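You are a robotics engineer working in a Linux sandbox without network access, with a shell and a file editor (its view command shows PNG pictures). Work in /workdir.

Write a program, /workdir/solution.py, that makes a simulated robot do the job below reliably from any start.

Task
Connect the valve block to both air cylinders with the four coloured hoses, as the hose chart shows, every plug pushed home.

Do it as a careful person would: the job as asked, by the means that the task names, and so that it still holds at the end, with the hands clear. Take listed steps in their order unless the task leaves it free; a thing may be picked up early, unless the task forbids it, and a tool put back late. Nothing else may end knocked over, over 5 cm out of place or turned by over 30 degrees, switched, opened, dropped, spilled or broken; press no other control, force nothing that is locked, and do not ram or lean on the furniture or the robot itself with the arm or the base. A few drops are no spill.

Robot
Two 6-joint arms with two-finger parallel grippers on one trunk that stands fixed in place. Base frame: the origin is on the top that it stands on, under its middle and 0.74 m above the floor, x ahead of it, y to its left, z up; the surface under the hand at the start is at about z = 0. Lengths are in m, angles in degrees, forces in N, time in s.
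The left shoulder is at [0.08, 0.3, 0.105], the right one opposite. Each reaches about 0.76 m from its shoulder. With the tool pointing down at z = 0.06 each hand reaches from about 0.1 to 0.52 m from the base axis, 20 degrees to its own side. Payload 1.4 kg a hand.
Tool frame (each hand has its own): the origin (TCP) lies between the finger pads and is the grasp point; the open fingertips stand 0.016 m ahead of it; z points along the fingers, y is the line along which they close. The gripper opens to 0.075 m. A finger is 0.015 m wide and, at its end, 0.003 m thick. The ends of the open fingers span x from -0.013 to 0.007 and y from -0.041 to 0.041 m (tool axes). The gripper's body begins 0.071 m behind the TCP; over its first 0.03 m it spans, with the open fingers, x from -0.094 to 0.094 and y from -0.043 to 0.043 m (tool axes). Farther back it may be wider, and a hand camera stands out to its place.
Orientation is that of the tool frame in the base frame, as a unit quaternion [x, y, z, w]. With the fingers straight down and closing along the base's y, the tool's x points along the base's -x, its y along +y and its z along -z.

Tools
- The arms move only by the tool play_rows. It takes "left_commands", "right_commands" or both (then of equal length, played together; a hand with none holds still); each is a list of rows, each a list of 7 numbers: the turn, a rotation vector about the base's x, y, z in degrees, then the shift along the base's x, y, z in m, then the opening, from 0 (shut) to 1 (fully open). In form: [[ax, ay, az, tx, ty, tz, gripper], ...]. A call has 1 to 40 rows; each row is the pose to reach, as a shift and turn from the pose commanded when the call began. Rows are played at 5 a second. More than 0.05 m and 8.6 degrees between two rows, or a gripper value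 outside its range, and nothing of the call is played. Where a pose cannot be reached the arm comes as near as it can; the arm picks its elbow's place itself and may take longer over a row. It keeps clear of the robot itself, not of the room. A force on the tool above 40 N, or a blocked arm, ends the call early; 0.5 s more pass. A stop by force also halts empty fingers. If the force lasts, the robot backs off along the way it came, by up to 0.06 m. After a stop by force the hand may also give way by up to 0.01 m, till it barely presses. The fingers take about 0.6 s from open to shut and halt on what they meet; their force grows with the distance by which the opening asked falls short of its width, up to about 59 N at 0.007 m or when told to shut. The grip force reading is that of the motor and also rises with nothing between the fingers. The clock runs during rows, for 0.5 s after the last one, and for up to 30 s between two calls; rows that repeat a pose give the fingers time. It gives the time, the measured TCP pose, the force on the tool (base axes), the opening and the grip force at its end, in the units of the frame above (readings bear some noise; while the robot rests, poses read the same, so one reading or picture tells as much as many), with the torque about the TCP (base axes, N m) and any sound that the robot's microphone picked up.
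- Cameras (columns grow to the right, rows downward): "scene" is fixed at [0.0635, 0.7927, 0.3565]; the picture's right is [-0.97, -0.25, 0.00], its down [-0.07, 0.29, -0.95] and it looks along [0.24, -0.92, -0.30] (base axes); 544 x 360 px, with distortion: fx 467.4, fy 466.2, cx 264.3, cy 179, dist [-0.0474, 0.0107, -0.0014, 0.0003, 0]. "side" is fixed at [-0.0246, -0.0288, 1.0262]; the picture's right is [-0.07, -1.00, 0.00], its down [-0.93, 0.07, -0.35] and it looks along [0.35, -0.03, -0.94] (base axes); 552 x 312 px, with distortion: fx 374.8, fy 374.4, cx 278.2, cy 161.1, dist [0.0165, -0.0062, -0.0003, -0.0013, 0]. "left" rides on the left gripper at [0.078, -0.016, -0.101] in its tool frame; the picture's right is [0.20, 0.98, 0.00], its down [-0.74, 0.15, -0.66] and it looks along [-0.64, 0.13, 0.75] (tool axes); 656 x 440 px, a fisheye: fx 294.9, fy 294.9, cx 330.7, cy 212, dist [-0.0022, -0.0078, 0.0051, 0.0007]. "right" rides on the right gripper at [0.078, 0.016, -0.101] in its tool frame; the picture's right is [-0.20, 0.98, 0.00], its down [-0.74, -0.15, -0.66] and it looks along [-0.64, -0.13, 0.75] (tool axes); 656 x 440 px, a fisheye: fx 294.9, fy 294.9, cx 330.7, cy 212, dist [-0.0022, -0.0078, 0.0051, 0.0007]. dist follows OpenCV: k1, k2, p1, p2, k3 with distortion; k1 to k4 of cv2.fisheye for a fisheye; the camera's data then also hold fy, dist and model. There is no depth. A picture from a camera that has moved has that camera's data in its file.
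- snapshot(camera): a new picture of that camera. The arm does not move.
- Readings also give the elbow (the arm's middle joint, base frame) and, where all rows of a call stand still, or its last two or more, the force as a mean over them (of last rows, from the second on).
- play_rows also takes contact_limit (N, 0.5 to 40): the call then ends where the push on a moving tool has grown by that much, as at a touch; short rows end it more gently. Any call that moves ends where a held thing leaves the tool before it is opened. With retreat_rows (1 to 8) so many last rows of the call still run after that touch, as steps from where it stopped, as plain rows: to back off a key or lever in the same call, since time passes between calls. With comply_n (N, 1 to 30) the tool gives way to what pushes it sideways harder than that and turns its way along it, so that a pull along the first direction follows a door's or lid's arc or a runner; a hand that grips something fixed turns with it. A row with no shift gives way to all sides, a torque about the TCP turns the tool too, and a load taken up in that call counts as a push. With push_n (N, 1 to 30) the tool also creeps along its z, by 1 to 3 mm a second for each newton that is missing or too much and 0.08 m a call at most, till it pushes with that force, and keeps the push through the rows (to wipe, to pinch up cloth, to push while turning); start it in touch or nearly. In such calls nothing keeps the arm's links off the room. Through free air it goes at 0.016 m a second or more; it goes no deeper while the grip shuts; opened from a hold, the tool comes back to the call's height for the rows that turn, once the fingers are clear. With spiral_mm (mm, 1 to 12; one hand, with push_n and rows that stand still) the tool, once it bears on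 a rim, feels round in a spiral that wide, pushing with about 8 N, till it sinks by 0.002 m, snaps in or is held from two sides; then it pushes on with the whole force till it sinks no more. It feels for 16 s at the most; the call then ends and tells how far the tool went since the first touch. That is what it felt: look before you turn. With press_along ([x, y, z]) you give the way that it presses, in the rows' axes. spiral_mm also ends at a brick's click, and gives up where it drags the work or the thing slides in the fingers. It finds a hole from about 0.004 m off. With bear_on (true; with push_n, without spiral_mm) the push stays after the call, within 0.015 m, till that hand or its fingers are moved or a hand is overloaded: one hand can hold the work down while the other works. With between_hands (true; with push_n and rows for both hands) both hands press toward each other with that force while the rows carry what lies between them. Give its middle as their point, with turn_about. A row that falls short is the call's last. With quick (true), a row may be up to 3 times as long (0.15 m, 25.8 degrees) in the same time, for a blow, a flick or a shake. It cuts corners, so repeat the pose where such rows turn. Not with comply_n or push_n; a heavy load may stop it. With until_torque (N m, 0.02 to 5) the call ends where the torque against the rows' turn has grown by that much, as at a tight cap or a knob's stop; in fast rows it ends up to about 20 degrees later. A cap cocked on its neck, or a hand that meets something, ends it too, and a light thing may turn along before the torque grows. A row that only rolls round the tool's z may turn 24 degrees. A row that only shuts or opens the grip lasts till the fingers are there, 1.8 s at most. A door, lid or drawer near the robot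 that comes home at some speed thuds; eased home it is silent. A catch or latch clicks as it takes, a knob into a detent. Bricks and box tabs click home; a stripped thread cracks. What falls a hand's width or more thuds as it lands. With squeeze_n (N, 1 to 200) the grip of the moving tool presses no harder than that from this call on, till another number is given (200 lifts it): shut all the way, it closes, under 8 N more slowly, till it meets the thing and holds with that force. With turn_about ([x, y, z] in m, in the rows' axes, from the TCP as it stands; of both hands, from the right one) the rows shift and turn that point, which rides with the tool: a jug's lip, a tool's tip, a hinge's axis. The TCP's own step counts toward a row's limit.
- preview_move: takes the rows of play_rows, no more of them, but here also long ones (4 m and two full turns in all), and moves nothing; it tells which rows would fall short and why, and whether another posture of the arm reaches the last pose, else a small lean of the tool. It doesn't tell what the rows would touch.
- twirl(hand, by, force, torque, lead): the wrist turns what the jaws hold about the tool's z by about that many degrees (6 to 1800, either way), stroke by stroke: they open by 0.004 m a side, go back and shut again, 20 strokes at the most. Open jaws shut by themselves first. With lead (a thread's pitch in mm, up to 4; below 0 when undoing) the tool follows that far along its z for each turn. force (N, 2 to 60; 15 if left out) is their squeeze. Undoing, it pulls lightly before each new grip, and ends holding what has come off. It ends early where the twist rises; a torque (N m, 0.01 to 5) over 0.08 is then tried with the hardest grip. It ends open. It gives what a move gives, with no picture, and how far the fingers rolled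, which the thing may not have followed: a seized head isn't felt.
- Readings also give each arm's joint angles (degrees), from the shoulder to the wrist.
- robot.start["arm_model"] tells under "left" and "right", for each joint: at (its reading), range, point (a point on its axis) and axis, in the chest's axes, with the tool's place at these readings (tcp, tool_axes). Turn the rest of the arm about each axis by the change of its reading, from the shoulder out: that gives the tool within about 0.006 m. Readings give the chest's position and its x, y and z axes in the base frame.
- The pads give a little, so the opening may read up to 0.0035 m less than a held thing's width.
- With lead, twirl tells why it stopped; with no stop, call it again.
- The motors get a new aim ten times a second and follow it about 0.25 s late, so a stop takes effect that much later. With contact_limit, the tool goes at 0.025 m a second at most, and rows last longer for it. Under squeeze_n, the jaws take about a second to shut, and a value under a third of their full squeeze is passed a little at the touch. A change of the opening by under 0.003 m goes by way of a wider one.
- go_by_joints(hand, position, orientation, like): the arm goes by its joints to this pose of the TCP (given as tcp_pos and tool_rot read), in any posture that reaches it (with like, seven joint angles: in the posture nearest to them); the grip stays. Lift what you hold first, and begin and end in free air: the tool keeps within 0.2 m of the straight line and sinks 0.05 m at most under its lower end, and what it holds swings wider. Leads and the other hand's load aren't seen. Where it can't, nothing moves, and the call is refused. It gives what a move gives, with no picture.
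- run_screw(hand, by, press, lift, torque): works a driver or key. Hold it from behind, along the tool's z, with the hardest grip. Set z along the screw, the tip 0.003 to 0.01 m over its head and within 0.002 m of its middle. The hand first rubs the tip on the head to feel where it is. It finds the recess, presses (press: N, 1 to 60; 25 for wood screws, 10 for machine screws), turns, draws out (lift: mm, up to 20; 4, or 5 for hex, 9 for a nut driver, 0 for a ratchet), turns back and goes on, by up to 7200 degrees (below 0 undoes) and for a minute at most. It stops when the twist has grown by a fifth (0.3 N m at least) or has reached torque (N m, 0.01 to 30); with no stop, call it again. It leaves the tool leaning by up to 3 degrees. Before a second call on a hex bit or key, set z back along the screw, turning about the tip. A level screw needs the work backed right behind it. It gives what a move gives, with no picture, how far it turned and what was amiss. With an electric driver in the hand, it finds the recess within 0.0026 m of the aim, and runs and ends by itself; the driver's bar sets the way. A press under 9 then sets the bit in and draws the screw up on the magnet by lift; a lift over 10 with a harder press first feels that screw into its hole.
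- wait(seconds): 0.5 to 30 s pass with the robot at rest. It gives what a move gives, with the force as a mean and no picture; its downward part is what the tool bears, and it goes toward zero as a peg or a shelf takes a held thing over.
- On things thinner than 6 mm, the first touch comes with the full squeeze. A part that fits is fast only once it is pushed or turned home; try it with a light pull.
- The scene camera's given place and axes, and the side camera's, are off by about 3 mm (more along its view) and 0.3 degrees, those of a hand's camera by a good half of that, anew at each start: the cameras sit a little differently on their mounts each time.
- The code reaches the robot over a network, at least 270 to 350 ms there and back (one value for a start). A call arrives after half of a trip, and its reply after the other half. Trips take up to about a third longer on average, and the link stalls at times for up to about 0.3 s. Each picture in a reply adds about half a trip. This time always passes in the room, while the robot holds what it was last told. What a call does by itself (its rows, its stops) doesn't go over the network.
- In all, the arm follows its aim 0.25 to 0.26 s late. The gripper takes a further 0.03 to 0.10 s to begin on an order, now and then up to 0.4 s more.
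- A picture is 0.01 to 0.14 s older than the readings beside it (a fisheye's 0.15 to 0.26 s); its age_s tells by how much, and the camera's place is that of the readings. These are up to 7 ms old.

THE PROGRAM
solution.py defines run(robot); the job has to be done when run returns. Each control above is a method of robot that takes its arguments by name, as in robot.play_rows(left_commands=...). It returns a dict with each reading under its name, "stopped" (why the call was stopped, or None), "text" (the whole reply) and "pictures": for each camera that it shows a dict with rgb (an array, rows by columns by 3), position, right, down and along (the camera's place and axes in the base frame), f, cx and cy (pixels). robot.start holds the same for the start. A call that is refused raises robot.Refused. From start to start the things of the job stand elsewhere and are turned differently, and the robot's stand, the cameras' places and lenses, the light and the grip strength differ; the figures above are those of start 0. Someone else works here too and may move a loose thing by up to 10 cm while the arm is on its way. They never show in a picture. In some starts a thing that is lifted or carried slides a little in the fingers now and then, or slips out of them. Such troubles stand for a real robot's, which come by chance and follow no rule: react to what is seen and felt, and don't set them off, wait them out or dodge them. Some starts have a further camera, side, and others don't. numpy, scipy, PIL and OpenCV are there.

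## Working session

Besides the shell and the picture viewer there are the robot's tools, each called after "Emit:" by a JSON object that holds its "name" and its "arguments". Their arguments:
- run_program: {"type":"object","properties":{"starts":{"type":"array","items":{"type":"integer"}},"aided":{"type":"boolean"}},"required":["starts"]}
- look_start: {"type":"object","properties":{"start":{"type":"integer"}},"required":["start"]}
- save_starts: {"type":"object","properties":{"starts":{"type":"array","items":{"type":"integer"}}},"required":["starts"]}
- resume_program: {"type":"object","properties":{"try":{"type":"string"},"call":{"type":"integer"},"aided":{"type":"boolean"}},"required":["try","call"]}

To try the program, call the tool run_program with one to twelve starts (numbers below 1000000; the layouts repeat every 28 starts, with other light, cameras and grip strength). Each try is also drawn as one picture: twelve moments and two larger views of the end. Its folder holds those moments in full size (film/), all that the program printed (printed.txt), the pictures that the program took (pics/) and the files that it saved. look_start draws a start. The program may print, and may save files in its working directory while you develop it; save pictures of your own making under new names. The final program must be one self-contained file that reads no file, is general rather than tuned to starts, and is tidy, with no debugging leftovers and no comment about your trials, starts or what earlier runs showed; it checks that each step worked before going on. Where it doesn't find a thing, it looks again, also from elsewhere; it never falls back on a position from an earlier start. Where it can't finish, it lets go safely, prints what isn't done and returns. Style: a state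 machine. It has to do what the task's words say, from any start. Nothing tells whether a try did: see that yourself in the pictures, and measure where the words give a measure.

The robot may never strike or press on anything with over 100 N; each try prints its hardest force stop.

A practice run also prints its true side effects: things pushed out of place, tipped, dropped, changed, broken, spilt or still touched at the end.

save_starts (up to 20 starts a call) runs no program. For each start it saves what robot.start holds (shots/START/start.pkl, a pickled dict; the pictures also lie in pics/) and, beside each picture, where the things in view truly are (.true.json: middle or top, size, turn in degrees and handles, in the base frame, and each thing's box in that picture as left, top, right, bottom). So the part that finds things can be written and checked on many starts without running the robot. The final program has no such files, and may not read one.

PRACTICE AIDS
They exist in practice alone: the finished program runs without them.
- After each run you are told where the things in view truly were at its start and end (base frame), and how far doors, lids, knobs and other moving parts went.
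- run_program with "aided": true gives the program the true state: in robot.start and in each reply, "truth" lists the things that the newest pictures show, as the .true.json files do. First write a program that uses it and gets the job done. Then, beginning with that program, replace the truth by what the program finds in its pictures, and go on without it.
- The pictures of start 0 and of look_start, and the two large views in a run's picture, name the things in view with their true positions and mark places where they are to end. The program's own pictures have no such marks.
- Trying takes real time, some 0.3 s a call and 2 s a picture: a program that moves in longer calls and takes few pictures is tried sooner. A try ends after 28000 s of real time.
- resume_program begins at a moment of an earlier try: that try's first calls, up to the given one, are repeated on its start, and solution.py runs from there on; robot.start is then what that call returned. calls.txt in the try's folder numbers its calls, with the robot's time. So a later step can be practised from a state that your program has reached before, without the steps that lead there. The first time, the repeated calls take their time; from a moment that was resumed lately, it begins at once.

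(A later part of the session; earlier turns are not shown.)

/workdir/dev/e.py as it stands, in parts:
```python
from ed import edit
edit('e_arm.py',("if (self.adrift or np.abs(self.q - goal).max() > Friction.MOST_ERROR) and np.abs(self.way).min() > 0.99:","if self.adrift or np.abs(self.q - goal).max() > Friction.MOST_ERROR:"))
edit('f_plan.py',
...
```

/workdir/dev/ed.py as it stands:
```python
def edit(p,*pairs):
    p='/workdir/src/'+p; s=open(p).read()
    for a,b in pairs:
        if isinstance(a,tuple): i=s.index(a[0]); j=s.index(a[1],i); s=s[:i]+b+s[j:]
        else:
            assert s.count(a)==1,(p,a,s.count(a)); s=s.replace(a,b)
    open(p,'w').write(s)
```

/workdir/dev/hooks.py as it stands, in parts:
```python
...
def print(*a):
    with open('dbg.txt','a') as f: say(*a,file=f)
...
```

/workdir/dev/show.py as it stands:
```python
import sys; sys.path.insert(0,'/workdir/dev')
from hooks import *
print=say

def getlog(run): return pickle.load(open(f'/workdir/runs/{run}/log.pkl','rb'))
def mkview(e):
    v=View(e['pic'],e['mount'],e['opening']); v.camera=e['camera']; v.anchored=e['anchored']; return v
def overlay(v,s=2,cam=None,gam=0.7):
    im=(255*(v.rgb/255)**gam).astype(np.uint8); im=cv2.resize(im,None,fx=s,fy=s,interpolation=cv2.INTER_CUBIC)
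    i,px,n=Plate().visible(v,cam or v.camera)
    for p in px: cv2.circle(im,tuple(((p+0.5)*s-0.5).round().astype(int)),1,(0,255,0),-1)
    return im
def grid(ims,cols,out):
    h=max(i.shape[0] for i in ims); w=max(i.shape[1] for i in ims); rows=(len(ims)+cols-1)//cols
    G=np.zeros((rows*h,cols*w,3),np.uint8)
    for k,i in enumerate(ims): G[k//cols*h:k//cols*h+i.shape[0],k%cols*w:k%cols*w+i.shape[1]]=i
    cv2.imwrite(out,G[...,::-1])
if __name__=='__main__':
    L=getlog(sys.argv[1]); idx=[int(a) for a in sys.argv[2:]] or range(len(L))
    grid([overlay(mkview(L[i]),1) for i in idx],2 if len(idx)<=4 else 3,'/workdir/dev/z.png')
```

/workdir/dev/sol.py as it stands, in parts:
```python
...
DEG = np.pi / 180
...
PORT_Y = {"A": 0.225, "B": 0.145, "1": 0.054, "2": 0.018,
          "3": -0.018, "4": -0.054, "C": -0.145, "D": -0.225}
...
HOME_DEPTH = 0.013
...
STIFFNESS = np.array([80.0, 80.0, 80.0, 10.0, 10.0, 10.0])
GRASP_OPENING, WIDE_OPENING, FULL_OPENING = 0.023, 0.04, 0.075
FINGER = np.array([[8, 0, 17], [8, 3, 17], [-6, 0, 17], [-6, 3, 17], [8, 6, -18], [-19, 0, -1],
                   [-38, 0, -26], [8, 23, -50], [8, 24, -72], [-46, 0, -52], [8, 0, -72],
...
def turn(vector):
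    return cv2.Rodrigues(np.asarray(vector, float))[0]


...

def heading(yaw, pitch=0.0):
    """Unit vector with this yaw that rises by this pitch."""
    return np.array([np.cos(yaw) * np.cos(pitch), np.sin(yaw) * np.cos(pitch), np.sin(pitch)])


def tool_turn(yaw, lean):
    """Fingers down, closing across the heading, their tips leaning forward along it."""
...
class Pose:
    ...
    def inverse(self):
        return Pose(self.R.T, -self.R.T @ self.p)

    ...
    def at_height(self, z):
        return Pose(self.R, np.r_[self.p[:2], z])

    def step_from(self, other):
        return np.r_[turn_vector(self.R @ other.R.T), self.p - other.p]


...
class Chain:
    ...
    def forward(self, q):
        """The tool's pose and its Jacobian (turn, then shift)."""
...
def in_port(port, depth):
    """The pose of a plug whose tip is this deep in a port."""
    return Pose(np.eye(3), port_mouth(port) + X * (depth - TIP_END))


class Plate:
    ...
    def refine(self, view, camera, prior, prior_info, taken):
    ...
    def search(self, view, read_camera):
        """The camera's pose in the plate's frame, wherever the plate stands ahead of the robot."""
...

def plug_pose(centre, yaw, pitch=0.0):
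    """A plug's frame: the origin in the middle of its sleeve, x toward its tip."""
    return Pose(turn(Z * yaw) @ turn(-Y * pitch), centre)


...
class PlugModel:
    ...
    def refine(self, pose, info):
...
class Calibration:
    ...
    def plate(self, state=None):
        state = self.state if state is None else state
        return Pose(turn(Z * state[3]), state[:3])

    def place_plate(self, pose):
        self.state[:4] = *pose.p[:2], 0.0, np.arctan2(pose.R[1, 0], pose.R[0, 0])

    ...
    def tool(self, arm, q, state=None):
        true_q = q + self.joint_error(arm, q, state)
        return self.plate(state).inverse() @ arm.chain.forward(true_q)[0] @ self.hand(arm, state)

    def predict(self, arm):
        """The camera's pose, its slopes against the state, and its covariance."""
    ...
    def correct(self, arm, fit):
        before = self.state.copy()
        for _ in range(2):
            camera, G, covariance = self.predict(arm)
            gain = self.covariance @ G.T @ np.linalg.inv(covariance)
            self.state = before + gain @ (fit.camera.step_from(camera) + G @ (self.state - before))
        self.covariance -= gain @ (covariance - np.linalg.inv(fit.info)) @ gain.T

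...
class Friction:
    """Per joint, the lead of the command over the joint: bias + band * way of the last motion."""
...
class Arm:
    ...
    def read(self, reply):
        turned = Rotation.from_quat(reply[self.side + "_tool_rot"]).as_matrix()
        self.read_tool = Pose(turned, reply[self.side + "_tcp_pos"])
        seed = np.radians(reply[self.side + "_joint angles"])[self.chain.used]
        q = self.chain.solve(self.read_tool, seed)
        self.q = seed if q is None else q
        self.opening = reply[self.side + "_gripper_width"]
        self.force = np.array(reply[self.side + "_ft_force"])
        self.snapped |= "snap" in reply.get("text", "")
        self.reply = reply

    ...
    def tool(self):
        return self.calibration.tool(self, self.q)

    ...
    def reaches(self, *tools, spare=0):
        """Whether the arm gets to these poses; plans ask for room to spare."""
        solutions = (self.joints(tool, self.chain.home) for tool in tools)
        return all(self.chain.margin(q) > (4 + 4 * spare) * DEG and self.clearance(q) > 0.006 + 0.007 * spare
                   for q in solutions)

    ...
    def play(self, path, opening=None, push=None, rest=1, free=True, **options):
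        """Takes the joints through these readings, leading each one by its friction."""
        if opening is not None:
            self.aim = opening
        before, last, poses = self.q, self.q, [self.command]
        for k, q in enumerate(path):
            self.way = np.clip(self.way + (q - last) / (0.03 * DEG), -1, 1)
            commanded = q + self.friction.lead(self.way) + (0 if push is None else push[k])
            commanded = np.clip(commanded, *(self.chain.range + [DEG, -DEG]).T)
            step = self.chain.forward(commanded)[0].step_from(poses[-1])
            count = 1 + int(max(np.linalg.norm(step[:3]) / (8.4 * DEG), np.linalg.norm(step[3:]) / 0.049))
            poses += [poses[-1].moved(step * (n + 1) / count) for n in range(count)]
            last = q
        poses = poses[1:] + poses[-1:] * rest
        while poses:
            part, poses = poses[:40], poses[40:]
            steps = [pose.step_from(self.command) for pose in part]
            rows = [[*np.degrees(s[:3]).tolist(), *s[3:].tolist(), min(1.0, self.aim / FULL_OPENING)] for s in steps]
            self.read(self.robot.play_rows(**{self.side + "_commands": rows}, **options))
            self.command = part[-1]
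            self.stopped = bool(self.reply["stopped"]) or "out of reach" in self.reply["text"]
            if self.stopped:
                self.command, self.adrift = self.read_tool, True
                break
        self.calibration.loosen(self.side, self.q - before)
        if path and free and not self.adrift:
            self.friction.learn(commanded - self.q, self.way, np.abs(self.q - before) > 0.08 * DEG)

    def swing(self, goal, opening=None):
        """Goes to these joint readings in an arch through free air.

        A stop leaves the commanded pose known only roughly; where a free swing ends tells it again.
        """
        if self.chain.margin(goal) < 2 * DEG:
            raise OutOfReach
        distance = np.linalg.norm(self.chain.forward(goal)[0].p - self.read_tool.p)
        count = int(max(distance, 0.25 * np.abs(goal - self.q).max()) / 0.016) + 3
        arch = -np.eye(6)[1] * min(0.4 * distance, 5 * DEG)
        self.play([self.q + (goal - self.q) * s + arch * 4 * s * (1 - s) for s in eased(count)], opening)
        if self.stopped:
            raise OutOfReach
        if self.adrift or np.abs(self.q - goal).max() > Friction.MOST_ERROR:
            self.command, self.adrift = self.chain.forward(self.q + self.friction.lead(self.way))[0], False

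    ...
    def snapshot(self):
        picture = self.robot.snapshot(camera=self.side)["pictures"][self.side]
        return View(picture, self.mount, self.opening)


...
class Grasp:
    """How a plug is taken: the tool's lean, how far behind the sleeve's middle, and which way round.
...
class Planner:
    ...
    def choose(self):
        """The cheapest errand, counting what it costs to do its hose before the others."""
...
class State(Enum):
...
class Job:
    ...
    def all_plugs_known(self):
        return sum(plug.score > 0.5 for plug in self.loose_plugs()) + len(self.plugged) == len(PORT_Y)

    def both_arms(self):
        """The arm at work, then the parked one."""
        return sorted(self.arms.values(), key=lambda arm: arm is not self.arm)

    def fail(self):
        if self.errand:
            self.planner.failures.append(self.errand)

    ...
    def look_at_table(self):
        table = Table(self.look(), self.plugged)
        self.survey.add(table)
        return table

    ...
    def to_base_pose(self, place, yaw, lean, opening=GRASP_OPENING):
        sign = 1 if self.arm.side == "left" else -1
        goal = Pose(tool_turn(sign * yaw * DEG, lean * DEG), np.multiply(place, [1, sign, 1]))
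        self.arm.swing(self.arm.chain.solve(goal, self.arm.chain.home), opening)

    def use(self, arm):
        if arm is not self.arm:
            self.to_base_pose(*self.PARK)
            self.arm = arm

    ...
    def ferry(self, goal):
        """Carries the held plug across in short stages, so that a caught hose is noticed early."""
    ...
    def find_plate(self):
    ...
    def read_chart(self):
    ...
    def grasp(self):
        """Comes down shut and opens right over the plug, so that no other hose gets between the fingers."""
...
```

```bash
cd /workdir; cat src/g_job.py
```

```text
# ---------------------------------------------------------------- the job

class State(Enum):
    FIND_PLATE = auto()
    READ_CHART = auto()
    PLAN = auto()
    HOVER = auto()
    GRASP = auto()
    LIFT = auto()
    LAY_DOWN = auto()
    ALIGN = auto()
    ENTER = auto()
    PUSH_HOME = auto()
    BACK_OUT = auto()
    LET_GO = auto()
    CHECK_PORT = auto()
    GRASP_AT_PORT = auto()
    INSPECT = auto()
    FINISH = auto()


class Lost(Exception):
    """The plug has left the fingers, or the arm was held back."""


class Job:
    # Poses of the left hand in the base frame, mirrored for the right: place, yaw and lean.
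    PARK = ((0.22, 0.36, 0.19), 0, 18)
    PLATE_LOOKS = (((0.22, 0.12, 0.17), -10, 14), ((0.2, 0.2, 0.18), -35, 18), ((0.2, 0.05, 0.18), -20, 18))
    TABLE_LOOKS = ((((0.2, 0.24, 0.17), -10, 7), ((0.22, 0.07, 0.17), -25, 8)),
                   (((0.3, 0.3, 0.14), -30, 5), ((0.28, 0.0, 0.13), -35, 12), ((0.17, 0.12, 0.15), 10, -5)))
    # Poses that face the chart: x, y and yaw.
    CHART_LOOKS = ((-0.05, 0, 0), (-0.07, -0.06, 15), (-0.07, 0.06, -15), (-0.06, -0.12, 30), (-0.12, 0, 0))
    # Poses over a port, from the steepest view down: x, z and lean.
    PORT_LOOKS = ((0.005, 0.11, 3), (-0.005, 0.11, 10), (-0.012, 0.105, 18), (-0.02, 0.09, 24), (-0.03, 0.085, 30))
    # Where the tip is slid to on the port's face, slide by slide: y and z in mm from the middle of the bore.
    AIMS = ((0, -0.4), (0, -0.4), (0, -0.4), (0, 1), (0, -1.8), (1.3, 0), (-1.3, 0), (0, 2.3), (0, -3))
    CARRY_Z, CLEAR_Z, TUG_Z = 0.075, 0.11, 0.14
    MOST_ERRANDS, MOST_TRIES = 50, 3

    def __init__(self, robot):
        self.robot = robot
        self.plate = Plate()
        self.calibration = Calibration()
        self.arms = {side: Arm(robot, side, self.calibration) for side in SIDES}
        self.arm = self.arms["right"]
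        self.survey = Survey(self.calibration)
        self.planner = Planner(self)
        self.chart = {}
        self.plugged = {}
        self.home = set()
        self.regrasps = []
        self.unchecked = set(PORT_Y)
        self.errand = None
        self.errands = 0
        self.held = None

    def run(self):
        state = State.FIND_PLATE
        while state is not State.FINISH:
            try:
                state = getattr(self, state.name.lower())()
            except (Lost, OutOfReach):
                self.fail()
                state = State.LET_GO
        self.finish()

    # What is known.

    def free_ports(self, colour):
        return sorted((port for port in self.chart[colour] if port not in self.plugged), key=lambda p: -PORT_Y[p])

    def loose_plugs(self, colour=None):
        return [plug for each in ([colour] if colour else self.chart)
                for plug in self.survey.best_plugs(each, len(self.free_ports(each)))]

    def all_plugs_known(self):
        return sum(plug.score > 0.5 for plug in self.loose_plugs()) + len(self.plugged) == len(PORT_Y)

    def both_arms(self):
        """The arm at work, then the parked one."""
        return sorted(self.arms.values(), key=lambda arm: arm is not self.arm)

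    def fail(self):
        if self.errand:
            self.planner.failures.append(self.errand)

    def note(self, *things):
        pass

    # Looking.

    def anchor(self, view, learn=True):
        """Works out the camera's pose from the plate in the picture, else from the arm's readings."""
        camera, _, covariance = self.calibration.predict(self.arm)
        loaded = np.diag([1 * DEG] * 3 + [0.003] * 3) ** 2 * (not learn)
        fit = self.plate.locate(view, camera, covariance + loaded, self.plugged)
        view.anchored = fit.share > 0.6 and fit.count > 35
        view.camera = fit.camera if view.anchored else camera
        view.fit, view.prediction = fit, (camera, _, covariance)
        if view.anchored and learn:
            self.calibration.correct(self.arm, fit)
        return view

    def look(self, learn=True):
        return self.anchor(self.arm.snapshot(), learn)

    def look_at_table(self):
        table = Table(self.look(), self.plugged)
        self.survey.add(table)
        return table

    def look_at_plug(self):
        """Looks at the plate and the held plug, which may have slid in the fingers."""
        view = self.look()
        share, pose = PlugModel(self.errand.plug.colour, view, self.held).fit((0.1, 8, 0.3), (0.002, 0.0002, 0.002))
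        step = pose.step_from(self.held)
        self.note("held", share, step)
        if share > 0.45 and (np.linalg.norm(step[:3]) > 2 * DEG or np.linalg.norm(np.cross(step[3:], unit(pose.p))) > 0.0005):
            self.held = pose
        return share > 0.45

    def look_at_tip(self):
        """Where the held plug's tip is, from the mouth of its port, while the arm bends under a push."""
        return (self.look(learn=False).camera @ self.held).apply(X * TIP_END) - port_mouth(self.errand.port)

    def port_looks(self, arm, port):
        tools = (Pose(tool_turn(0, lean * DEG), [x, PORT_Y[port], z]) for x, z, lean in self.PORT_LOOKS)
        return list(filter(arm.reaches, tools))

    def look_at_port(self, port, colour):
        """How deep a plug of this colour sits in a port, or None if none is seen there."""
        for tool in self.port_looks(self.arm, port):
            self.arm.swing_to(tool, GRASP_OPENING)
            table = self.look_at_table()
            depth = table.depth_in_port(colour, port)
            self.note("port", port, table.stats[0], depth)
            if table.view.anchored and depth is not None:
                return depth
        return None

    # Moving.

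    def to_base_pose(self, place, yaw, lean, opening=GRASP_OPENING):
        sign = 1 if self.arm.side == "left" else -1
        goal = Pose(tool_turn(sign * yaw * DEG, lean * DEG), np.multiply(place, [1, sign, 1]))
        self.arm.swing(self.arm.chain.solve(goal, self.arm.chain.home), opening)

    def use(self, arm):
        if arm is not self.arm:
            self.to_base_pose(*self.PARK)
            self.arm = arm

    def tool_for(self, plug_pose):
        """The tool's pose that puts the held plug at this pose."""
        return plug_pose @ (self.arm.mount @ self.held).inverse()

    def held_tip(self):
        """The held plug's tip in the tool's frame."""
        return (self.arm.mount @ self.held).apply(X * TIP_END)

    def carry(self, *tools, speed=0.1, **options):
        """Moves the held plug, and checks that it is still held and that nothing holds it back."""
        self.arm.move(*tools, speed=speed, **options)
        self.check_grip()
        if np.linalg.norm(self.arm.tool.p - tools[-1].p) > 0.015:
            self.note("held back", self.arm.tool.p - tools[-1].p)
            raise Lost

    def ferry(self, goal):
        """Carries the held plug across in short stages, so that a caught hose is noticed early."""
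        start = self.arm.tool.at_height(max(goal.p[2], self.CARRY_Z))
        step = goal.step_from(start)
        count = int(np.linalg.norm(step[3:]) / 0.09) + 1
        self.arm.route([start, goal], 0.1)
        for k in range(count):
            self.carry(*[start] * (k == 0), start.moved(step * (k + 1) / count))

    def push(self, tool, forces, **options):
        """Pushes the held plug along its way into the port with these forces, one a row."""
        self.arm.press([tool] * len(forces), self.held_tip(), np.outer(forces, X), **options)
        self.check_grip()

    def slide(self, shift):
        """Slides the tip over the port's face by this much and a little more, with a light push."""
        start, way, shares = self.arm.tool, unit(shift), np.linspace(0.1, 1, 10)
        self.arm.press([start.shifted((shift + 0.0015 * way) * share) for share in shares], self.held_tip(),
                       [6 * X + min(2.0, 6.5 * share) * way for share in shares])

    def rock(self, tool, force):
        """Rocks the held plug a little about its tip while pushing, which frees a cocked one."""
        tip = tool.apply(self.held_tip())
        turns = [turn(2 * DEG * axis) for axis in (Z, -Z, Y, -Y, 0 * X) for _ in range(3)]
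        self.arm.press([Pose(R @ tool.R, tip + R @ (tool.p - tip)) for R in turns], self.held_tip(), [force * X] * len(turns))

    def check_grip(self):
        if self.arm.stopped or (self.arm.opening < 0.011 and not self.errand.grasp.on_hose):
            self.note("slipped", self.arm.opening)
            raise Lost

    def shut_on(self, plug):
        """Shuts the fingers on a plug and checks that they hold it."""
        arm, grasp = self.arm, self.errand.grasp
        self.survey.age(plug.colour)
        self.unchecked = set(PORT_Y)
        arm.snapped = False
        arm.grip(0.0)
        self.note("grip", arm.opening)
        if not (0.0015 < arm.opening < 0.007 if grasp.on_hose else 0.012 < arm.opening < 0.0152):
            raise Lost
        view, across = self.look(), arm.tool.R[:, 1]
        centre = plug.place - (plug.place - arm.tool.p) @ across * across + Z * 0.001
        yaw = np.arctan2(-across[0], across[1]) + np.pi * grasp.reverse
        self.held = view.camera.inverse() @ plug_pose(centre, yaw)
        if self.errand.port:
            model = PlugModel(plug.colour, view, self.held)
            share, self.held = model.fit((0.1, 3, 1), (0.004, 0.001, 0.0007))
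            free_share, free_pose = model.fit((0.1, 6, 1), (0.01, 0.0005, 0.01), np.linspace(-0.015, 0.015, 7))
            if free_share > share + 0.1:
                self.note("free fit", share, free_share, free_pose.step_from(self.held))
                share, self.held = free_share, free_pose
            colour = float(Table(view, ()).sleeve_colour(plug.colour, self.held))
            self.note("colour", colour)
            self.note("first fit", share, (arm.mount @ self.held).p, float(np.degrees((view.camera @ self.held).R[2, 0])) / 1000)
            if colour < 0.4:
                raise Lost

    # The states.

    def find_plate(self):
        for arm in self.arms.values():
            self.use(arm)
            for pose in self.PLATE_LOOKS:
                self.to_base_pose(*pose, FULL_OPENING)
                view, read_camera = arm.snapshot(), arm.read_tool @ arm.mount
                fit = self.plate.search(view, read_camera)
                if fit.share > 0.78 and fit.count > 100:
                    break
            else:
                return State.FINISH
            if arm.side == SIDES[0]:
                self.calibration.place_plate(read_camera @ fit.camera.inverse())
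            camera, _, covariance = self.calibration.predict(arm)
            self.calibration.correct(arm, self.plate.refine(view, fit.camera, camera, np.linalg.inv(covariance), ()))
            for pose in self.TABLE_LOOKS[0]:
                self.to_base_pose(*pose)
                self.look_at_table()
        return State.READ_CHART

    def read_chart(self):
        for x, y, yaw in self.CHART_LOOKS:
            tool = Pose(tool_turn(yaw * DEG, 57 * DEG), [x, y, 0.2])
            arm = next((arm for arm in self.both_arms() if arm.reaches(tool)), None)
            if arm:
                self.use(arm)
                arm.swing_to(tool, FULL_OPENING)
                self.chart = read_hose_chart(self.look())
                self.note("chart", self.chart)
            if self.chart:
                return State.PLAN
        return State.FINISH

    def plan(self):
        """Looks over the table, from more places while plugs are missing, and picks the next errand."""
        self.errand = None
        if len(self.plugged) == len(PORT_Y):
            return State.INSPECT
        self.errands += 1
        if self.errands > self.MOST_ERRANDS:
            return State.FINISH
        first, other = self.both_arms()
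        for arm, poses in ((first, 0), (other, 0), (other, 1), (first, 1)):
            if not self.all_plugs_known():
                self.use(arm)
                for pose in self.TABLE_LOOKS[poses]:
                    self.to_base_pose(*pose)
                    self.look_at_table()
        self.errand = self.planner.choose()
        return State.HOVER if self.errand else State.INSPECT

    def hover(self):
        """Looks at the plug from two places just above it: it may have been moved, or rest on other hoses."""
        errand, seen = self.errand, []
        self.use(errand.arm)
        above = over(errand.grasp.tool(errand.plug.pose))
        aside = 0.045 * above.R[:, 1] * np.sign(above.R[:, 1] @ (self.arm.tool.p - above.p) + 1e-9)
        for tool in filter(self.arm.reaches, (above.shifted(aside), above, above.shifted(-aside))):
            self.arm.swing_to(tool, WIDE_OPENING)
            table = self.look_at_table()
            plugs = filter(errand.plug.resembles, table.hose_bits(errand.plug.colour) if errand.grasp.tug else table.plugs)
            seen += sorted(plugs, key=lambda plug: 30 * plug.distance(errand.plug) - plug.score)[:1]
            if len(seen) == 2:
                break
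        if not seen:
            self.note("hover", None)
            self.survey.forget(errand.plug)
            raise Lost
        plug = seen[1].raised(seen[0]) if len(seen) == 2 else seen[0]
        self.note("hover", (plug.place, plug.yaw / DEG, plug.score), len(seen), seen[0].place - seen[-1].place)
        if plug.covered > errand.plug.covered:
            errand.plug.covered = True
            self.note("changed", plug.covered)
            raise Lost
        if not self.planner.can_go(self.arm, errand.grasp.tool(plug.pose), self.plugged, spare=0):
            raise OutOfReach
        errand.plug = plug
        return State.GRASP

    def grasp(self):
        """Comes down shut and opens right over the plug, so that no other hose gets between the fingers."""
        arm, grasp, plug = self.arm, self.errand.grasp, self.errand.plug
        tool = grasp.tool(plug.pose)
        above = tool.shifted(Z * 0.021)
        arm.move(over(tool), opening=0.0)
        arm.move(above)
        arm.grip(GRASP_OPENING)
        self.look()
        arm.settle(above, np.array([0.002, 0.002, 0.004]), 2)
        arm.move(tool.shifted(-Z * 0.0015), speed=0.04, free=False)
        self.note("down", arm.tool.p - tool.p)
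        if arm.tool.p[2] - tool.p[2] > 0.0065:
            raise Lost
        self.shut_on(plug)
        return State.LIFT

    def lift(self):
        """Draws the plug back from under whatever lies over its tip, and lifts it."""
        plug, tool = self.errand.plug, self.arm.tool
        back = -0.02 * heading(plug.yaw)
        back[0] -= max(0.0, plug.pose.apply(X * TIP_END)[0] + back[0] + 0.012)
        if not self.arm.reaches(tool.shifted(back)):
            back *= 0
        self.carry(tool.shifted(back + Z * 0.005), tool.shifted(back).at_height(self.CARRY_Z), free=False)
        return State.ALIGN if self.errand.port else State.LAY_DOWN

    def lay_down(self):
        errand = self.errand
        if errand.spot is None:
            spots = self.planner.spots(errand.plug, errand.port, None)
            errand.spot = self.planner.laying(self.arm, errand.plug, errand.grasp, spots)[1]
            if errand.spot is None:
                raise OutOfReach
            self.carry(self.arm.tool.shifted(-X * 0.015), speed=0.05, free=False)
        self.planner.used_spots.append((errand.plug.colour, errand.spot.p))
        tool = errand.grasp.tool(errand.spot)
        self.ferry(tool.at_height(self.TUG_Z if errand.grasp.tug else self.CARRY_Z))
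        self.arm.move(tool.shifted(Z * 0.001), speed=0.06, free=False)
        return State.LET_GO

    def align(self):
        port = self.errand.port
        self.ferry(self.tool_for(in_port(port, -0.02).shifted(Z * 0.028)))
        seen = self.look_at_plug()
        home = self.tool_for(in_port(port, HOME_DEPTH))
        if not seen or not self.planner.can_go(self.arm, home, self.plugged, spare=0):
            self.note("bad hold", seen)
            return State.LAY_DOWN
        self.carry(self.tool_for(in_port(port, -0.016)), self.tool_for(in_port(port, -0.01)), speed=0.06)
        self.look_at_plug()
        return State.ENTER

    def enter(self):
        """Feels for the bore with a light push; where the tip meets the rim, it is slid toward the middle."""
        arm = self.arm
        near = self.tool_for(in_port(self.errand.port, -0.004).shifted(-Z * 0.0003))
        self.carry(near, speed=0.02)
        arm.settle(near, np.array([0.002, 0.0007, 0.0007]))
        arm.move(near.shifted(X * 0.005), speed=0.015, free=False, rest=0)
        self.push(near.shifted(X * 0.006), [1.5, 3, 4.5, 6, 7, 7])
        for aim in self.AIMS:
            tip = self.look_at_tip()
            self.note("tip", tip)
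            if np.linalg.norm(tip[1:]) > 0.008 or tip[0] < -0.005:
                break
            if tip[0] > 0.005:
                return State.PUSH_HOME
            self.slide(np.r_[0, np.divide(aim, 1000) - tip[1:]])
            self.push(arm.tool.shifted(X * 0.002), [6, 8, 8])
        return State.BACK_OUT

    def push_home(self):
        """Pushes harder and harder until the plug snaps in, and tries it with a light pull."""
        arm, port, tip = self.arm, self.errand.port, self.held_tip()
        shift = np.clip(arm.tool.apply(tip) - port_mouth(port), -0.002, 0.002) * [0, 1, 1]
        home = self.tool_for(in_port(port, HOME_DEPTH).shifted(shift))
        self.push(home, [8, 10, 12, 14, 14, 14])
        self.note("push", 14, arm.tool.apply(tip)[0], arm.snapped)
        if not arm.snapped and (self.errand.tries or arm.tool.apply(tip)[0] < HOME_DEPTH):
            self.rock(home, 14)
            self.note("rock", arm.tool.apply(tip)[0], arm.snapped)
        for force in (18, 22):
            if not arm.snapped and arm.tool.apply(tip)[0] > HOME_DEPTH - 0.002:
                self.push(home, [force - 2, force, force])
                self.note("push", force, arm.tool.apply(tip)[0], arm.snapped)
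        self.push(home, [14, 10, 6, 2, -2, -5, -7, -7])
        self.note("pull", arm.tool.apply(tip)[0])
        if not arm.snapped and arm.tool.apply(tip)[0] < 0.004:
            return State.BACK_OUT
        self.push(home, [-3, 3, 8, 12, 12, 6, 2, 0])
        return State.LET_GO

    def back_out(self):
        """Takes the tip off the port for a fresh start; after a few of those the plug is taken anew."""
        self.errand.tries += 1
        self.push(self.arm.tool, [4, 1, 0], rest=0)
        self.carry(self.tool_for(in_port(self.errand.port, -0.012)), speed=0.03, free=False)
        return State.ENTER if self.look_at_plug() and self.errand.tries < self.MOST_TRIES else State.LAY_DOWN

    def let_go(self):
        """Opens the fingers, at the port or else low over the table, and takes the hand up."""
        arm, errand = self.arm, self.errand
        at_port = errand and errand.port and self.held and np.linalg.norm(
            arm.tool.apply(self.held_tip()) - port_mouth(errand.port) - X * HOME_DEPTH) < 0.016
        if arm.aim == 0 and arm.opening > 0.0015 and arm.tool.p[2] > 0.03 and not at_port:
            back = arm.tool.shifted(-X * max(0.0, arm.tool.p[0] + 0.07))
            with suppress(OutOfReach):
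                arm.move(back, back.at_height(0.024), speed=0.06, free=False)
        if arm.aim < GRASP_OPENING:
            tight = at_port or self.planner.collides(arm.tool, self.plugged, opening=WIDE_OPENING)
            arm.grip(GRASP_OPENING if tight else WIDE_OPENING)
        self.held = None
        arm.rise(self.CLEAR_Z)
        return State.CHECK_PORT if at_port else State.PLAN

    def check_port(self):
        """Looks at the port from above: its plug is home, needs another push or isn't there."""
        errand = self.errand
        self.unchecked.discard(errand.port)
        self.home.discard(errand.port)
        self.plugged[errand.port] = errand.plug.colour
        depth = self.look_at_port(errand.port, errand.plug.colour)
        if depth is None:
            del self.plugged[errand.port]
            return State.PLAN
        pushes = self.regrasps.count(errand.port)
        if depth > HOME_DEPTH - 0.0005 - 0.0003 * pushes:
            self.home.add(errand.port)
            return State.PLAN
        errand.plug = Plug(errand.plug.colour, in_port(errand.port, depth))
        grasps = [grasp for grasp in self.planner.PLUGGING_GRASPS
                  if self.planner.can_go(self.arm, grasp.tool(errand.plug.pose), (), spare=0)]
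        if pushes >= self.MOST_TRIES or not grasps:
            return State.PLAN
        self.regrasps.append(errand.port)
        errand.grasp = grasps[pushes % len(grasps)]
        return State.GRASP_AT_PORT

    def grasp_at_port(self):
        arm, errand = self.arm, self.errand
        tool = errand.grasp.tool(errand.plug.pose)
        arm.move(over(tool), tool.shifted(Z * 0.02))
        self.look()
        arm.settle(tool.shifted(Z * 0.02), np.array([0.002, 0.001, 0.004]), 2)
        arm.move(tool, speed=0.04)
        self.shut_on(errand.plug)
        return State.PUSH_HOME

    def inspect(self):
        """When there is nothing more to do, has every port looked at once more."""
        if not self.unchecked:
            return State.FINISH
        port = min(self.unchecked, key=lambda p: abs(PORT_Y[p] - self.arm.tool.p[1]))
        colour = next(colour for colour, ports in self.chart.items() if port in ports)
        self.use(max(self.both_arms(), key=lambda arm: min(len(self.port_looks(arm, port)), 4)))
        self.errand = Errand(self.arm, Plug(colour, in_port(port, HOME_DEPTH)), None, port)
        return State.CHECK_PORT

    def finish(self):
        with suppress(OutOfReach):
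            self.to_base_pose(*self.PARK)
        for colour, ports in self.chart.items():
            for port in sorted(set(ports) - self.home):
                print(f"Not done: the {colour} hose is not home in port {port}.")


def run(robot):
    Job(robot).run()
```

```bash
cd /workdir; cat dev/ed.py; cat dev/hooks.py; cat dev/l.sh; cat dev/s1.py; cat solution.py; ls; ls runs 2>/dev/null | tail
```

```text
def edit(p,*pairs):
    p='/workdir/src/'+p; s=open(p).read()
    for a,b in pairs:
        if isinstance(a,tuple): i=s.index(a[0]); j=s.index(a[1],i); s=s[:i]+b+s[j:]
        else:
            assert s.count(a)==1,(p,a,s.count(a)); s=s.replace(a,b)
    open(p,'w').write(s)
import pickle, time, numpy as np, sol
from sol import *
np.set_printoptions(suppress=True,linewidth=220)
LOG=[]
import builtins
say=builtins.print
def print(*a):
    with open('dbg.txt','a') as f: say(*a,file=f)
class Spy:
    def __init__(s,robot): s.r=robot; s.start=robot.start; s.Refused=robot.Refused; s.truth=robot.start.get('truth'); s.n=0; s.pic=None
    def __getattr__(s,k):
        f=getattr(s.r,k)
        def g(**kw):
            r=f(**kw); s.n+=1
            if r.get('truth'): s.truth=r['truth']
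            if k=='snapshot': s.pic=r['pictures'][kw['camera']]
            else:
                extra=[l for l in r['text'].split('\n') if 'joints allow' not in l and 'stops so far' not in l and 'heard: snap' not in l and not any(l.startswith(k) for k in ('t:','left_','right_','chest','head pan'))]
                if extra or r['stopped']: print('   ##',s.n,r['t'],r['stopped'],extra)
            return r
        return g
def mm(v): return (np.asarray(v)*1000).round(1)
def dg(v): return np.degrees(v).round(2)
_anchor=Job.anchor
def anchor(s,view,*a,**k):
    arm=s.arm; _anchor(s,view,*a,**k); d=view.fit.camera.step_from(view.prediction[0])
    big=np.linalg.norm(d[3:])>0.002 or not view.anchored
    print('    look' if not big else '  LOOK',len(LOG),arm.side[0],view.fit.count,round(view.fit.share,2),dg(d[:3]).round(1),mm(d[3:]))
    LOG.append(dict(side=arm.side,pic=s.robot.pic,mount=view.mount,opening=view.opening,camera=view.camera,anchored=view.anchored,q=arm.q.copy(),truth=s.robot.truth,plate=s.calibration.plate(),tool=arm.tool,call=s.robot.n,tag=getattr(s,'tag',None),held=s.held,plugged=dict(s.plugged),colour=s.errand and s.errand.plug.colour))
    return view
Job.anchor=anchor
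def fmt(x):
    if isinstance(x,np.ndarray): return str(mm(x).tolist()) if len(x)!=6 else str(dg(x[:3]).round(1).tolist()+mm(x[3:]).tolist())
    if isinstance(x,(float,np.floating)): return '%.1fmm'%(x*1000) if abs(x)<0.05 else '%.2f'%x
    if isinstance(x,tuple): return '('+' '.join(map(fmt,x))+')'
    return str(x)
Job.note=lambda s,*t: print('  ',*map(fmt,t))
def pl(p): return '%s(%d,%d,%d|%.2f)'%(p.colour[:3]+'*'*bool(p.covered),p.place[0]*1e3,p.place[1]*1e3,p.yaw/DEG,p.score)
_choose=Planner.choose
def choose(s):
    t=time.process_time(); e=_choose(s); j=s.job
    print('PLUGS',''.join(j.plugged),*map(pl,j.loose_plugs()))
    if e: print('DO',e.arm.side,pl(e.plug),'%d/%d/%d'%(e.grasp.lean,e.grasp.back*1e3,e.grasp.reverse),'->',e.port or (mm(e.spot.p[:2]).tolist(),round(yaw_of(e.spot)/DEG)),'call',j.robot.n,'look',len(LOG),'t',round(j.arm.reply['t']),'cpu',round(time.process_time()-t,1))
    return e
Planner.choose=choose
for _st in State:
    def _wrap(f,name):
        def g(s):
            s.tag=name
            if name=='plan' and getattr(s,'ck',None): checkpoint(s,'%s_%d'%(s.ck,s.robot.n))
            try: return f(s)
            except (Lost,OutOfReach) as e: print('  EXC',name,type(e).__name__); raise
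        return g
    setattr(Job,_st.name.lower(),_wrap(getattr(Job,_st.name.lower()),_st.name.lower()))
def save(): pickle.dump(LOG,open('log.pkl','wb'))
def checkpoint(job,name,**extra):
    r=job.robot; job.robot=None
    for a in job.arms.values(): a.robot=None
    pickle.dump((job,r.n,r.truth,extra),open('/workdir/dev/ck_%s.pkl'%name,'wb')); job.robot=r
    for a in job.arms.values(): a.robot=r
    print('CHECKPOINT',name,'call',r.n)
def restore(robot,name):
    job,n,truth,extra=pickle.load(open('/workdir/dev/ck_%s.pkl'%name,'rb')); job.robot=robot; robot.n=n; robot.truth=truth
    for a in job.arms.values(): a.robot=robot
    return job,extra
def true_plugs(job,colour=None):
    P=job.calibration.plate(); yaw=job.calibration.state[3]
    return [(t['name'].split()[0],P.local(np.array(t['centre'])),wrap(np.radians(t['yaw']+90)-yaw),t['tilt']) for t in job.robot.truth if 'plug' in t['name'] and (colour is None or t['name'].startswith(colour))]
_swing=Arm.swing
def swing(s,goal,opening=None):
    was=s.adrift; _swing(s,goal,opening)
    if was or np.abs(s.q-goal).max()>1.3*DEG: print('  RESYNC',was,dg(s.q-goal).round(1))
Arm.swing=swing
#!/bin/bash
python3 /workdir/dev/lg.py "$@" | sed -E 's/; tip \[[^]]*\]//g; s/; hover \(\[[^]]*,7\.5\][^)]*\) 2 \[[^]]*\]//; s/; NOANCHOR [0-9]+ [0-9]+ [0-9.]+//g; s/stopped in row [0-9]+ \([a-z]+ hand\): the arm was blocked[^;]*; the co[a-z ]*/BLOCKED/g; s/ c[0-9]+ L/ L/' | cut -c1-${W:-260}
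from data import *
# seated plugs: truth through time
for run in sys.argv[1:]:
    L=getlog(run); P=L[-1]['plate']; seen={}
    for k,e in enumerate(L):
        for t in e['truth'] or []:
            if 'plug' not in t['name']: continue
            c=P.local(np.array(t['centre']))
            for port,y in PORT_Y.items():
                if abs(c[1]-y)<0.015 and abs(c[2]-PORT_Z)<0.006 and c[0]>-0.03 and e['plugged'].get(port)==t['name'].split()[0]:
                    v=(round(t['centre'][0]*1000),t['centre'][2],t['yaw'],t['tilt'])
                    l=seen.setdefault(port,[])
                    if not l or l[-1][1:]!=v: l.append((k,)+v)
    say('==',run)
    for port in sorted(seen,key=lambda p:-PORT_Y[p]): say(port,' '.join('L%d:%d/z%.0f/%d/%d'%(k,x,z*1000,yw,tl) for k,x,z,yw,tl in (seen[port] if len(seen[port])<8 else seen[port][:4]+seen[port][-3:])))
import sys; sys.path.insert(0,'/workdir/dev')
from hooks import *
_lp=Job.loose_plugs
def lp(s,colour=None):
    n=len(s.plugged); t=sum(s.planner.tugs.values())
    if (n==1 and t<1) or (n==3 and t<2) or (n==5 and t<3) or (n==7 and t<4): return []
    return _lp(s,colour)
Job.loose_plugs=lp
_tug=Planner.tugging
def tug(s,colour):
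    half=[c for c in COLOURS if len(s.job.free_ports(c))==1]
    if half and colour not in half: s.tugs[colour]-=1; return None
    t=time.time(); e=_tug(s,colour); print('  TUG',colour,e is not None,round(time.time()-t,1)); return e
Planner.tugging=tug
_ph=Job.push_home
def ph(s):
    r=_ph(s)
    if len(s.plugged) in (1,4) and r is State.LET_GO and not s.regrasps:
        s.push(s.tool_for(in_port(s.errand.port,HOME_DEPTH)),[10,16,22,24,26,26,26,28,28])
    return r
Job.push_home=ph
def run(robot):
    robot=Spy(robot); job=Job(robot); job.MOST_ERRANDS=32
    try: job.run()
    finally: save(); say(''.join(sorted(job.plugged)),job.errands)
bak
dev
pics
runs
shots
solution.py
src
start0
028_start68
028_start70
028_start71
028_start73
028_start77
028_start79
029_start59
029_start63
030_start59
030_start63
```

```bash
cd /workdir; grep -h -B2 RESYNC runs/030*/dbg.txt | cut -c1-200 | head -60; ls runs/030_start59; cat dev/data.py | head -30
```

```text
   ## 323 758.3 stopped in row 13 (right hand): the arm was blocked; the commanded pose is now the measured one ['stopped in row 13 (right hand): the arm was blocked; the commanded pose is now the mea
   slipped 13.7mm
  RESYNC True [ 0.1 -0.5  0.  -1.   2.7  0. ]
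--
DO left red(-151,-222,-52|0.98) 22/6/0 -> ([-150.0, -30.0], 0) call 407 look 128 t 955 cpu 2.2
    look 128 l 84 0.83 [ 0.1 -0.1 -0.1] [ 0.5  0.2 -0.3]
  RESYNC False [-0.  -1.   1.8 -1.   0.1  0. ]
--
   slipped 13.8mm
  EXC push_home Lost
  RESYNC True [-0.2 -0.1 -0.9 -0.4  1.6 -0.2]
--
   ## 109 270.1 stopped in row 13 (right hand): the arm was blocked; the commanded pose is now the measured one ['stopped in row 13 (right hand): the arm was blocked; the commanded pose is now the mea
   slipped 13.4mm
  RESYNC True [-0.1 -0.3 -0.2 -1.2  2.  -0.3]
--
DO right blu(-137,101,40|0.82) 10/0/0 -> ([-250.0, 150.0], 40) call 207 look 67 t 502 cpu 2.4
    look 67 r 175 0.98 [-0.2  0.  -0.1] [-0.1 -0.3 -0.1]
  RESYNC False [ 0.   0.6 -1.3  0.8  0.  -0.2]
--
   ## 310 749.6 stopped in row 10 (left hand): the arm was blocked; the commanded pose is now the measured one ['stopped in row 10 (left hand): the arm was blocked; the commanded pose is now the measu
   slipped 13.7mm
  RESYNC True [-0.4 -0.1 -1.  -1.1  1.3 -0.6]
calls.txt
dbg.txt
film
film.png
log.pkl
pics
printed.txt
solution.py
from show import *
import glob
RUNS=sorted([g.split('/')[-1] for g in glob.glob('/workdir/runs/01[567]_start*')],key=lambda r:int(r.split('start')[1]))
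def start_of(run):
    return pickle.load(open('/workdir/shots/%d/start.pkl'%(int(run.split('start')[1])%28),'rb'))
```

```bash
cd /workdir/dev; cat > moved.py <<'EOF'
from data import *
import glob,os
for d in sorted(glob.glob('/workdir/runs/02[5-9]_*'))+sorted(glob.glob('/workdir/runs/030_*')):
    try: L=getlog(os.path.basename(d))
    except Exception as e: print(d,e); continue
    seen={}
    for k,e in enumerate(L):
        for t in e['truth'] or []:
            if 'plug' in t['name'] or 'hose' in t['name'] and 'chart' not in t['name']: continue
            seen.setdefault(t['name'],[]).append(t.get('centre') or t.get('top'))
    out=[(n,np.ptp(np.array(v),axis=0).round(3).tolist()) for n,v in seen.items() if np.ptp(np.array(v),axis=0).max()>0.002]
    say(os.path.basename(d),len(seen),out)
say(list(seen))
EOF
python3 moved.py 2>&1 | cut -c1-400
```

```text
025_start0 2 [('small yellow cylinder', [0.19, 0.09, 0.0])]
025_start11 2 [('small yellow cylinder', [0.19, 0.09, 0.0])]
025_start16 2 [('small yellow cylinder', [0.19, 0.09, 0.0])]
025_start2 2 [('small yellow cylinder', [0.19, 0.09, 0.0])]
025_start4 2 [('small yellow cylinder', [0.184, 0.145, 0.0])]
025_start6 2 [('small yellow cylinder', [0.19, 0.09, 0.0])]
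026_start10 2 [('small yellow cylinder', [0.184, 0.145, 0.0])]
026_start15 2 [('small yellow cylinder', [0.19, 0.09, 0.0])]
026_start21 2 [('small yellow cylinder', [0.19, 0.09, 0.0])]
026_start22 2 [('small yellow cylinder', [0.19, 0.09, 0.0])]
026_start34 2 [('small yellow cylinder', [0.19, 0.09, 0.0])]
026_start39 2 [('small yellow cylinder', [0.19, 0.09, 0.0])]
026_start4 2 [('small yellow cylinder', [0.184, 0.145, 0.0])]
026_start8 2 [('small yellow cylinder', [0.19, 0.09, 0.0])]
027_start10 2 [('small yellow cylinder', [0.184, 0.145, 0.0])]
027_start11 2 [('small yellow cylinder', [0.19, 0.09, 0.0])]
027_start16 2 [('small yellow cylinder', [0.19, 0.09, 0.0])]
027_start24 2 [('small yellow cylinder', [0.19, 0.09, 0.0])]
027_start25 2 [('small yellow cylinder', [0.19, 0.09, 0.0])]
027_start26 2 [('small yellow cylinder', [0.19, 0.09, 0.0])]
027_start4 2 [('small yellow cylinder', [0.184, 0.145, 0.0])]
027_start6 2 [('small yellow cylinder', [0.19, 0.09, 0.0])]
028_start57 2 [('small yellow cylinder', [0.19, 0.09, 0.0])]
028_start58 2 [('small yellow cylinder', [0.19, 0.09, 0.0])]
028_start61 2 [('small yellow cylinder', [0.19, 0.09, 0.0])]
028_start62 2 [('small yellow cylinder', [0.19, 0.09, 0.0])]
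028_start68 2 [('small yellow cylinder', [0.19, 0.09, 0.0])]
028_start70 2 [('small yellow cylinder', [0.19, 0.09, 0.0])]
028_start71 2 [('small yellow cylinder', [0.19, 0.09, 0.0])]
028_start73 2 [('small yellow cylinder', [0.19, 0.09, 0.0])]
028_start77 2 [('small yellow cylinder', [0.19, 0.09, 0.0])]
028_start79 2 [('small yellow cylinder', [0.19, 0.09, 0.0])]
029_start59 2 [('small yellow cylinder', [0.19, 0.09, 0.0])]
029_start63 2 [('small yellow cylinder', [0.19, 0.09, 0.0])]
030_start59 2 [('small yellow cylinder', [0.19, 0.09, 0.0])]
030_start63 2 [('small yellow cylinder', [0.19, 0.09, 0.0])]
['small yellow cylinder', 'hose chart']
```

```bash
cd /workdir; cp -r src bak/src_030; cd dev; cat > e1.py <<'EOF'
from ed import edit
edit('e_arm.py',
 ('''        if self.adrift or np.abs(self.q - goal).max() > Friction.MOST_ERROR:
''','''        miss = self.read_tool.step_from(self.chain.forward(goal)[0])
        if self.adrift or np.linalg.norm(miss[:3]) > 2 * DEG or np.linalg.norm(miss[3:]) > 0.012:
'''),
 ('''            self.read(self.robot.play_rows(**{self.side + "_commands": rows}, **options))
''','''            try:
                self.read(self.robot.play_rows(**{self.side + "_commands": rows}, **options))
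            except self.robot.Refused:
                self.stopped = True
                break
'''),
 ('''        if path and free and not self.adrift:
''','''        if path and free and not (self.stopped or self.adrift):
'''),
 ('''        self.force = np.array(reply[self.side + "_ft_force"])
''',''),
)
edit('a_geom.py',
 ('''def heading(yaw, pitch=0.0):
    """Unit vector with this yaw that rises by this pitch."""
    return np.array([np.cos(yaw) * np.cos(pitch), np.sin(yaw) * np.cos(pitch), np.sin(pitch)])


''',''),
 ('''GRASP_OPENING, WIDE_OPENING, FULL_OPENING = 0.023, 0.04, 0.075
''','''EMPTY_OPENING, GRASP_OPENING, WIDE_OPENING, FULL_OPENING = 0.0008, 0.023, 0.04, 0.075
'''),
)
edit('d_plug.py',
 ('''def plug_pose(centre, yaw, pitch=0.0):''','''def plug_pose(centre, yaw):'''),
 ('''    return Pose(turn(Z * yaw) @ turn(-Y * pitch), centre)''','''    return Pose(turn(Z * yaw), centre)'''),
)
edit('g_job.py',
 ('''    MOST_ERRANDS, MOST_TRIES = 50, 3
''','''    MOST_ERRANDS, MOST_ROUNDS, MOST_TRIES = 50, 90, 3
'''),
 ('''        self.chart = {}
''','''        self.plate_found = False
        self.chart = {}
'''),
 ('''        self.errands = 0
''','''        self.errands, self.rounds = 0, 0
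'''),
 ('''            except (Lost, OutOfReach):
                self.fail()
''','''            except (Lost, OutOfReach):
                self.planner.failures += [self.errand] if self.errand else []
'''),
 ('''    def fail(self):
        if self.errand:
            self.planner.failures.append(self.errand)

''',''),
 ('''    def look_at_plug(self):
''','''    def look_over_table(self, poses):
        for pose in poses:
            self.to_base_pose(*pose)
            self.look_at_table()

    def look_for_plate(self, pose):
        """Seeks the plate all over one picture, and tells whether it is there."""
        self.to_base_pose(*pose, FULL_OPENING)
        view, read_camera = self.arm.snapshot(), self.arm.read_tool @ self.arm.mount
        fit = self.plate.search(view, read_camera)
        if fit.share < 0.78 or fit.count < 100:
            return False
        if not self.plate_found:
            self.calibration.place_plate(read_camera @ fit.camera.inverse())
            self.plate_found = True
        camera, _, covariance = self.calibration.predict(self.arm)
        fit = self.plate.refine(view, fit.camera, camera, np.linalg.inv(covariance), ())
        if fit.count:
            self.calibration.correct(self.arm, fit)
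        return fit.count > 0

    def look_at_plug(self):
'''),
 ('''if not (0.0015 < arm.opening < 0.007 if''','''if not (EMPTY_OPENING < arm.opening < 0.007 if'''),
 (('''    def find_plate(self):''','''    def read_chart(self):'''),'''    def find_plate(self):
        """Has each arm find the plate, from several places if need be, and look over its side of the table."""
        for arm in self.arms.values():
            self.use(arm)
            if any(self.look_for_plate(pose) for pose in self.PLATE_LOOKS):
                self.look_over_table(self.TABLE_LOOKS)
        return State.READ_CHART if self.plate_found else State.FINISH

'''),
 ('''    TABLE_LOOKS = ((((0.2, 0.24, 0.17), -10, 7), ((0.22, 0.07, 0.17), -25, 8)),
                   (((0.3, 0.3, 0.14), -30, 5), ((0.28, 0.0, 0.13), -35, 12), ((0.17, 0.12, 0.15), 10, -5)))
''','''    TABLE_LOOKS = (((0.2, 0.24, 0.17), -10, 7), ((0.22, 0.07, 0.17), -25, 8))
    CLOSE_LOOKS = (((0.3, 0.3, 0.14), -30, 5), ((0.28, 0.0, 0.13), -35, 12), ((0.17, 0.12, 0.15), 10, -5))
'''),
 (('''        self.errand = None
        if len(self.plugged) == len(PORT_Y):''','''        self.errand = self.planner.choose()'''),'''        self.errand = None
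        self.rounds += 1
        if self.rounds > self.MOST_ROUNDS:
            return State.FINISH
        if not self.chart:
            return State.FIND_PLATE
        if len(self.plugged) == len(PORT_Y) or self.errands == self.MOST_ERRANDS:
            return State.INSPECT
        self.errands += 1
        first, other = self.both_arms()
        for arm, poses in ((first, self.TABLE_LOOKS), (other, self.TABLE_LOOKS),
                           (other, self.CLOSE_LOOKS), (first, self.CLOSE_LOOKS)):
            if not self.all_plugs_known():
                self.use(arm)
                self.look_over_table(poses)
'''),
 ('''        back = -0.02 * heading(plug.yaw)
''','''        back = -0.02 * plug.pose.R[:, 0]
'''),
 ('''        self.ferry(tool.at_height(self.TUG_Z if errand.grasp.tug else self.CARRY_Z))
''','''        high = errand.grasp.tug and self.arm.reaches(self.arm.tool.at_height(self.TUG_Z), tool.at_height(self.TUG_Z))
        self.ferry(tool.at_height(self.TUG_Z if high else self.CARRY_Z))
'''),
 ('''arm.opening > 0.0015 and arm.tool''','''arm.opening > EMPTY_OPENING and arm.tool'''),
 ('''in_port(port, HOME_DEPTH)), None, port)''','''in_port(port, HOME_DEPTH)), Grasp(22), port)'''),
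)
EOF
python3 e1.py; bash build.sh; grep -n "heading\|plug_pose(.*,.*,.*)" sol.py; python3 -c "import sol"; grep -h "grip " ../runs/02[5-9]*/dbg.txt ../runs/030*/dbg.txt | awk '{print $2}' | sort -n | uniq -c
```

```text
75:    """Fingers down, closing across the heading, their tips leaning forward along it."""
609:        return plug_pose(np.r_[pose.p[:2], SLEEVE_RADIUS], yaw_of(pose))
676:            bit = Plug(colour, plug_pose(places[k] + 0.004 * Z, yaws[scores[k].argmax()]), scores[k].max(),
1312:                if self.can_go(arm, grasp.tool(plug_pose(place, yaw)), self.job.plugged):
     11 0.0mm
      3 0.1mm
      1 0.2mm
      2 1.4mm
      2 1.5mm
      1 1.6mm
      2 1.7mm
      1 1.8mm
      1 1.9mm
      1 2.0mm
      2 2.1mm
      1 2.2mm
      1 2.3mm
      1 2.4mm
      1 2.5mm
      1 2.6mm
      1 2.8mm
      1 2.9mm
      1 3.4mm
      2 4.4mm
      1 4.6mm
      1 4.8mm
      1 7.0mm
      9 13.1mm
     16 13.2mm
     40 13.3mm
     86 13.4mm
    126 13.5mm
    101 13.6mm
     74 13.7mm
     47 13.8mm
     13 13.9mm
      3 14.0mm
      2 14.1mm
      1 14.2mm
```

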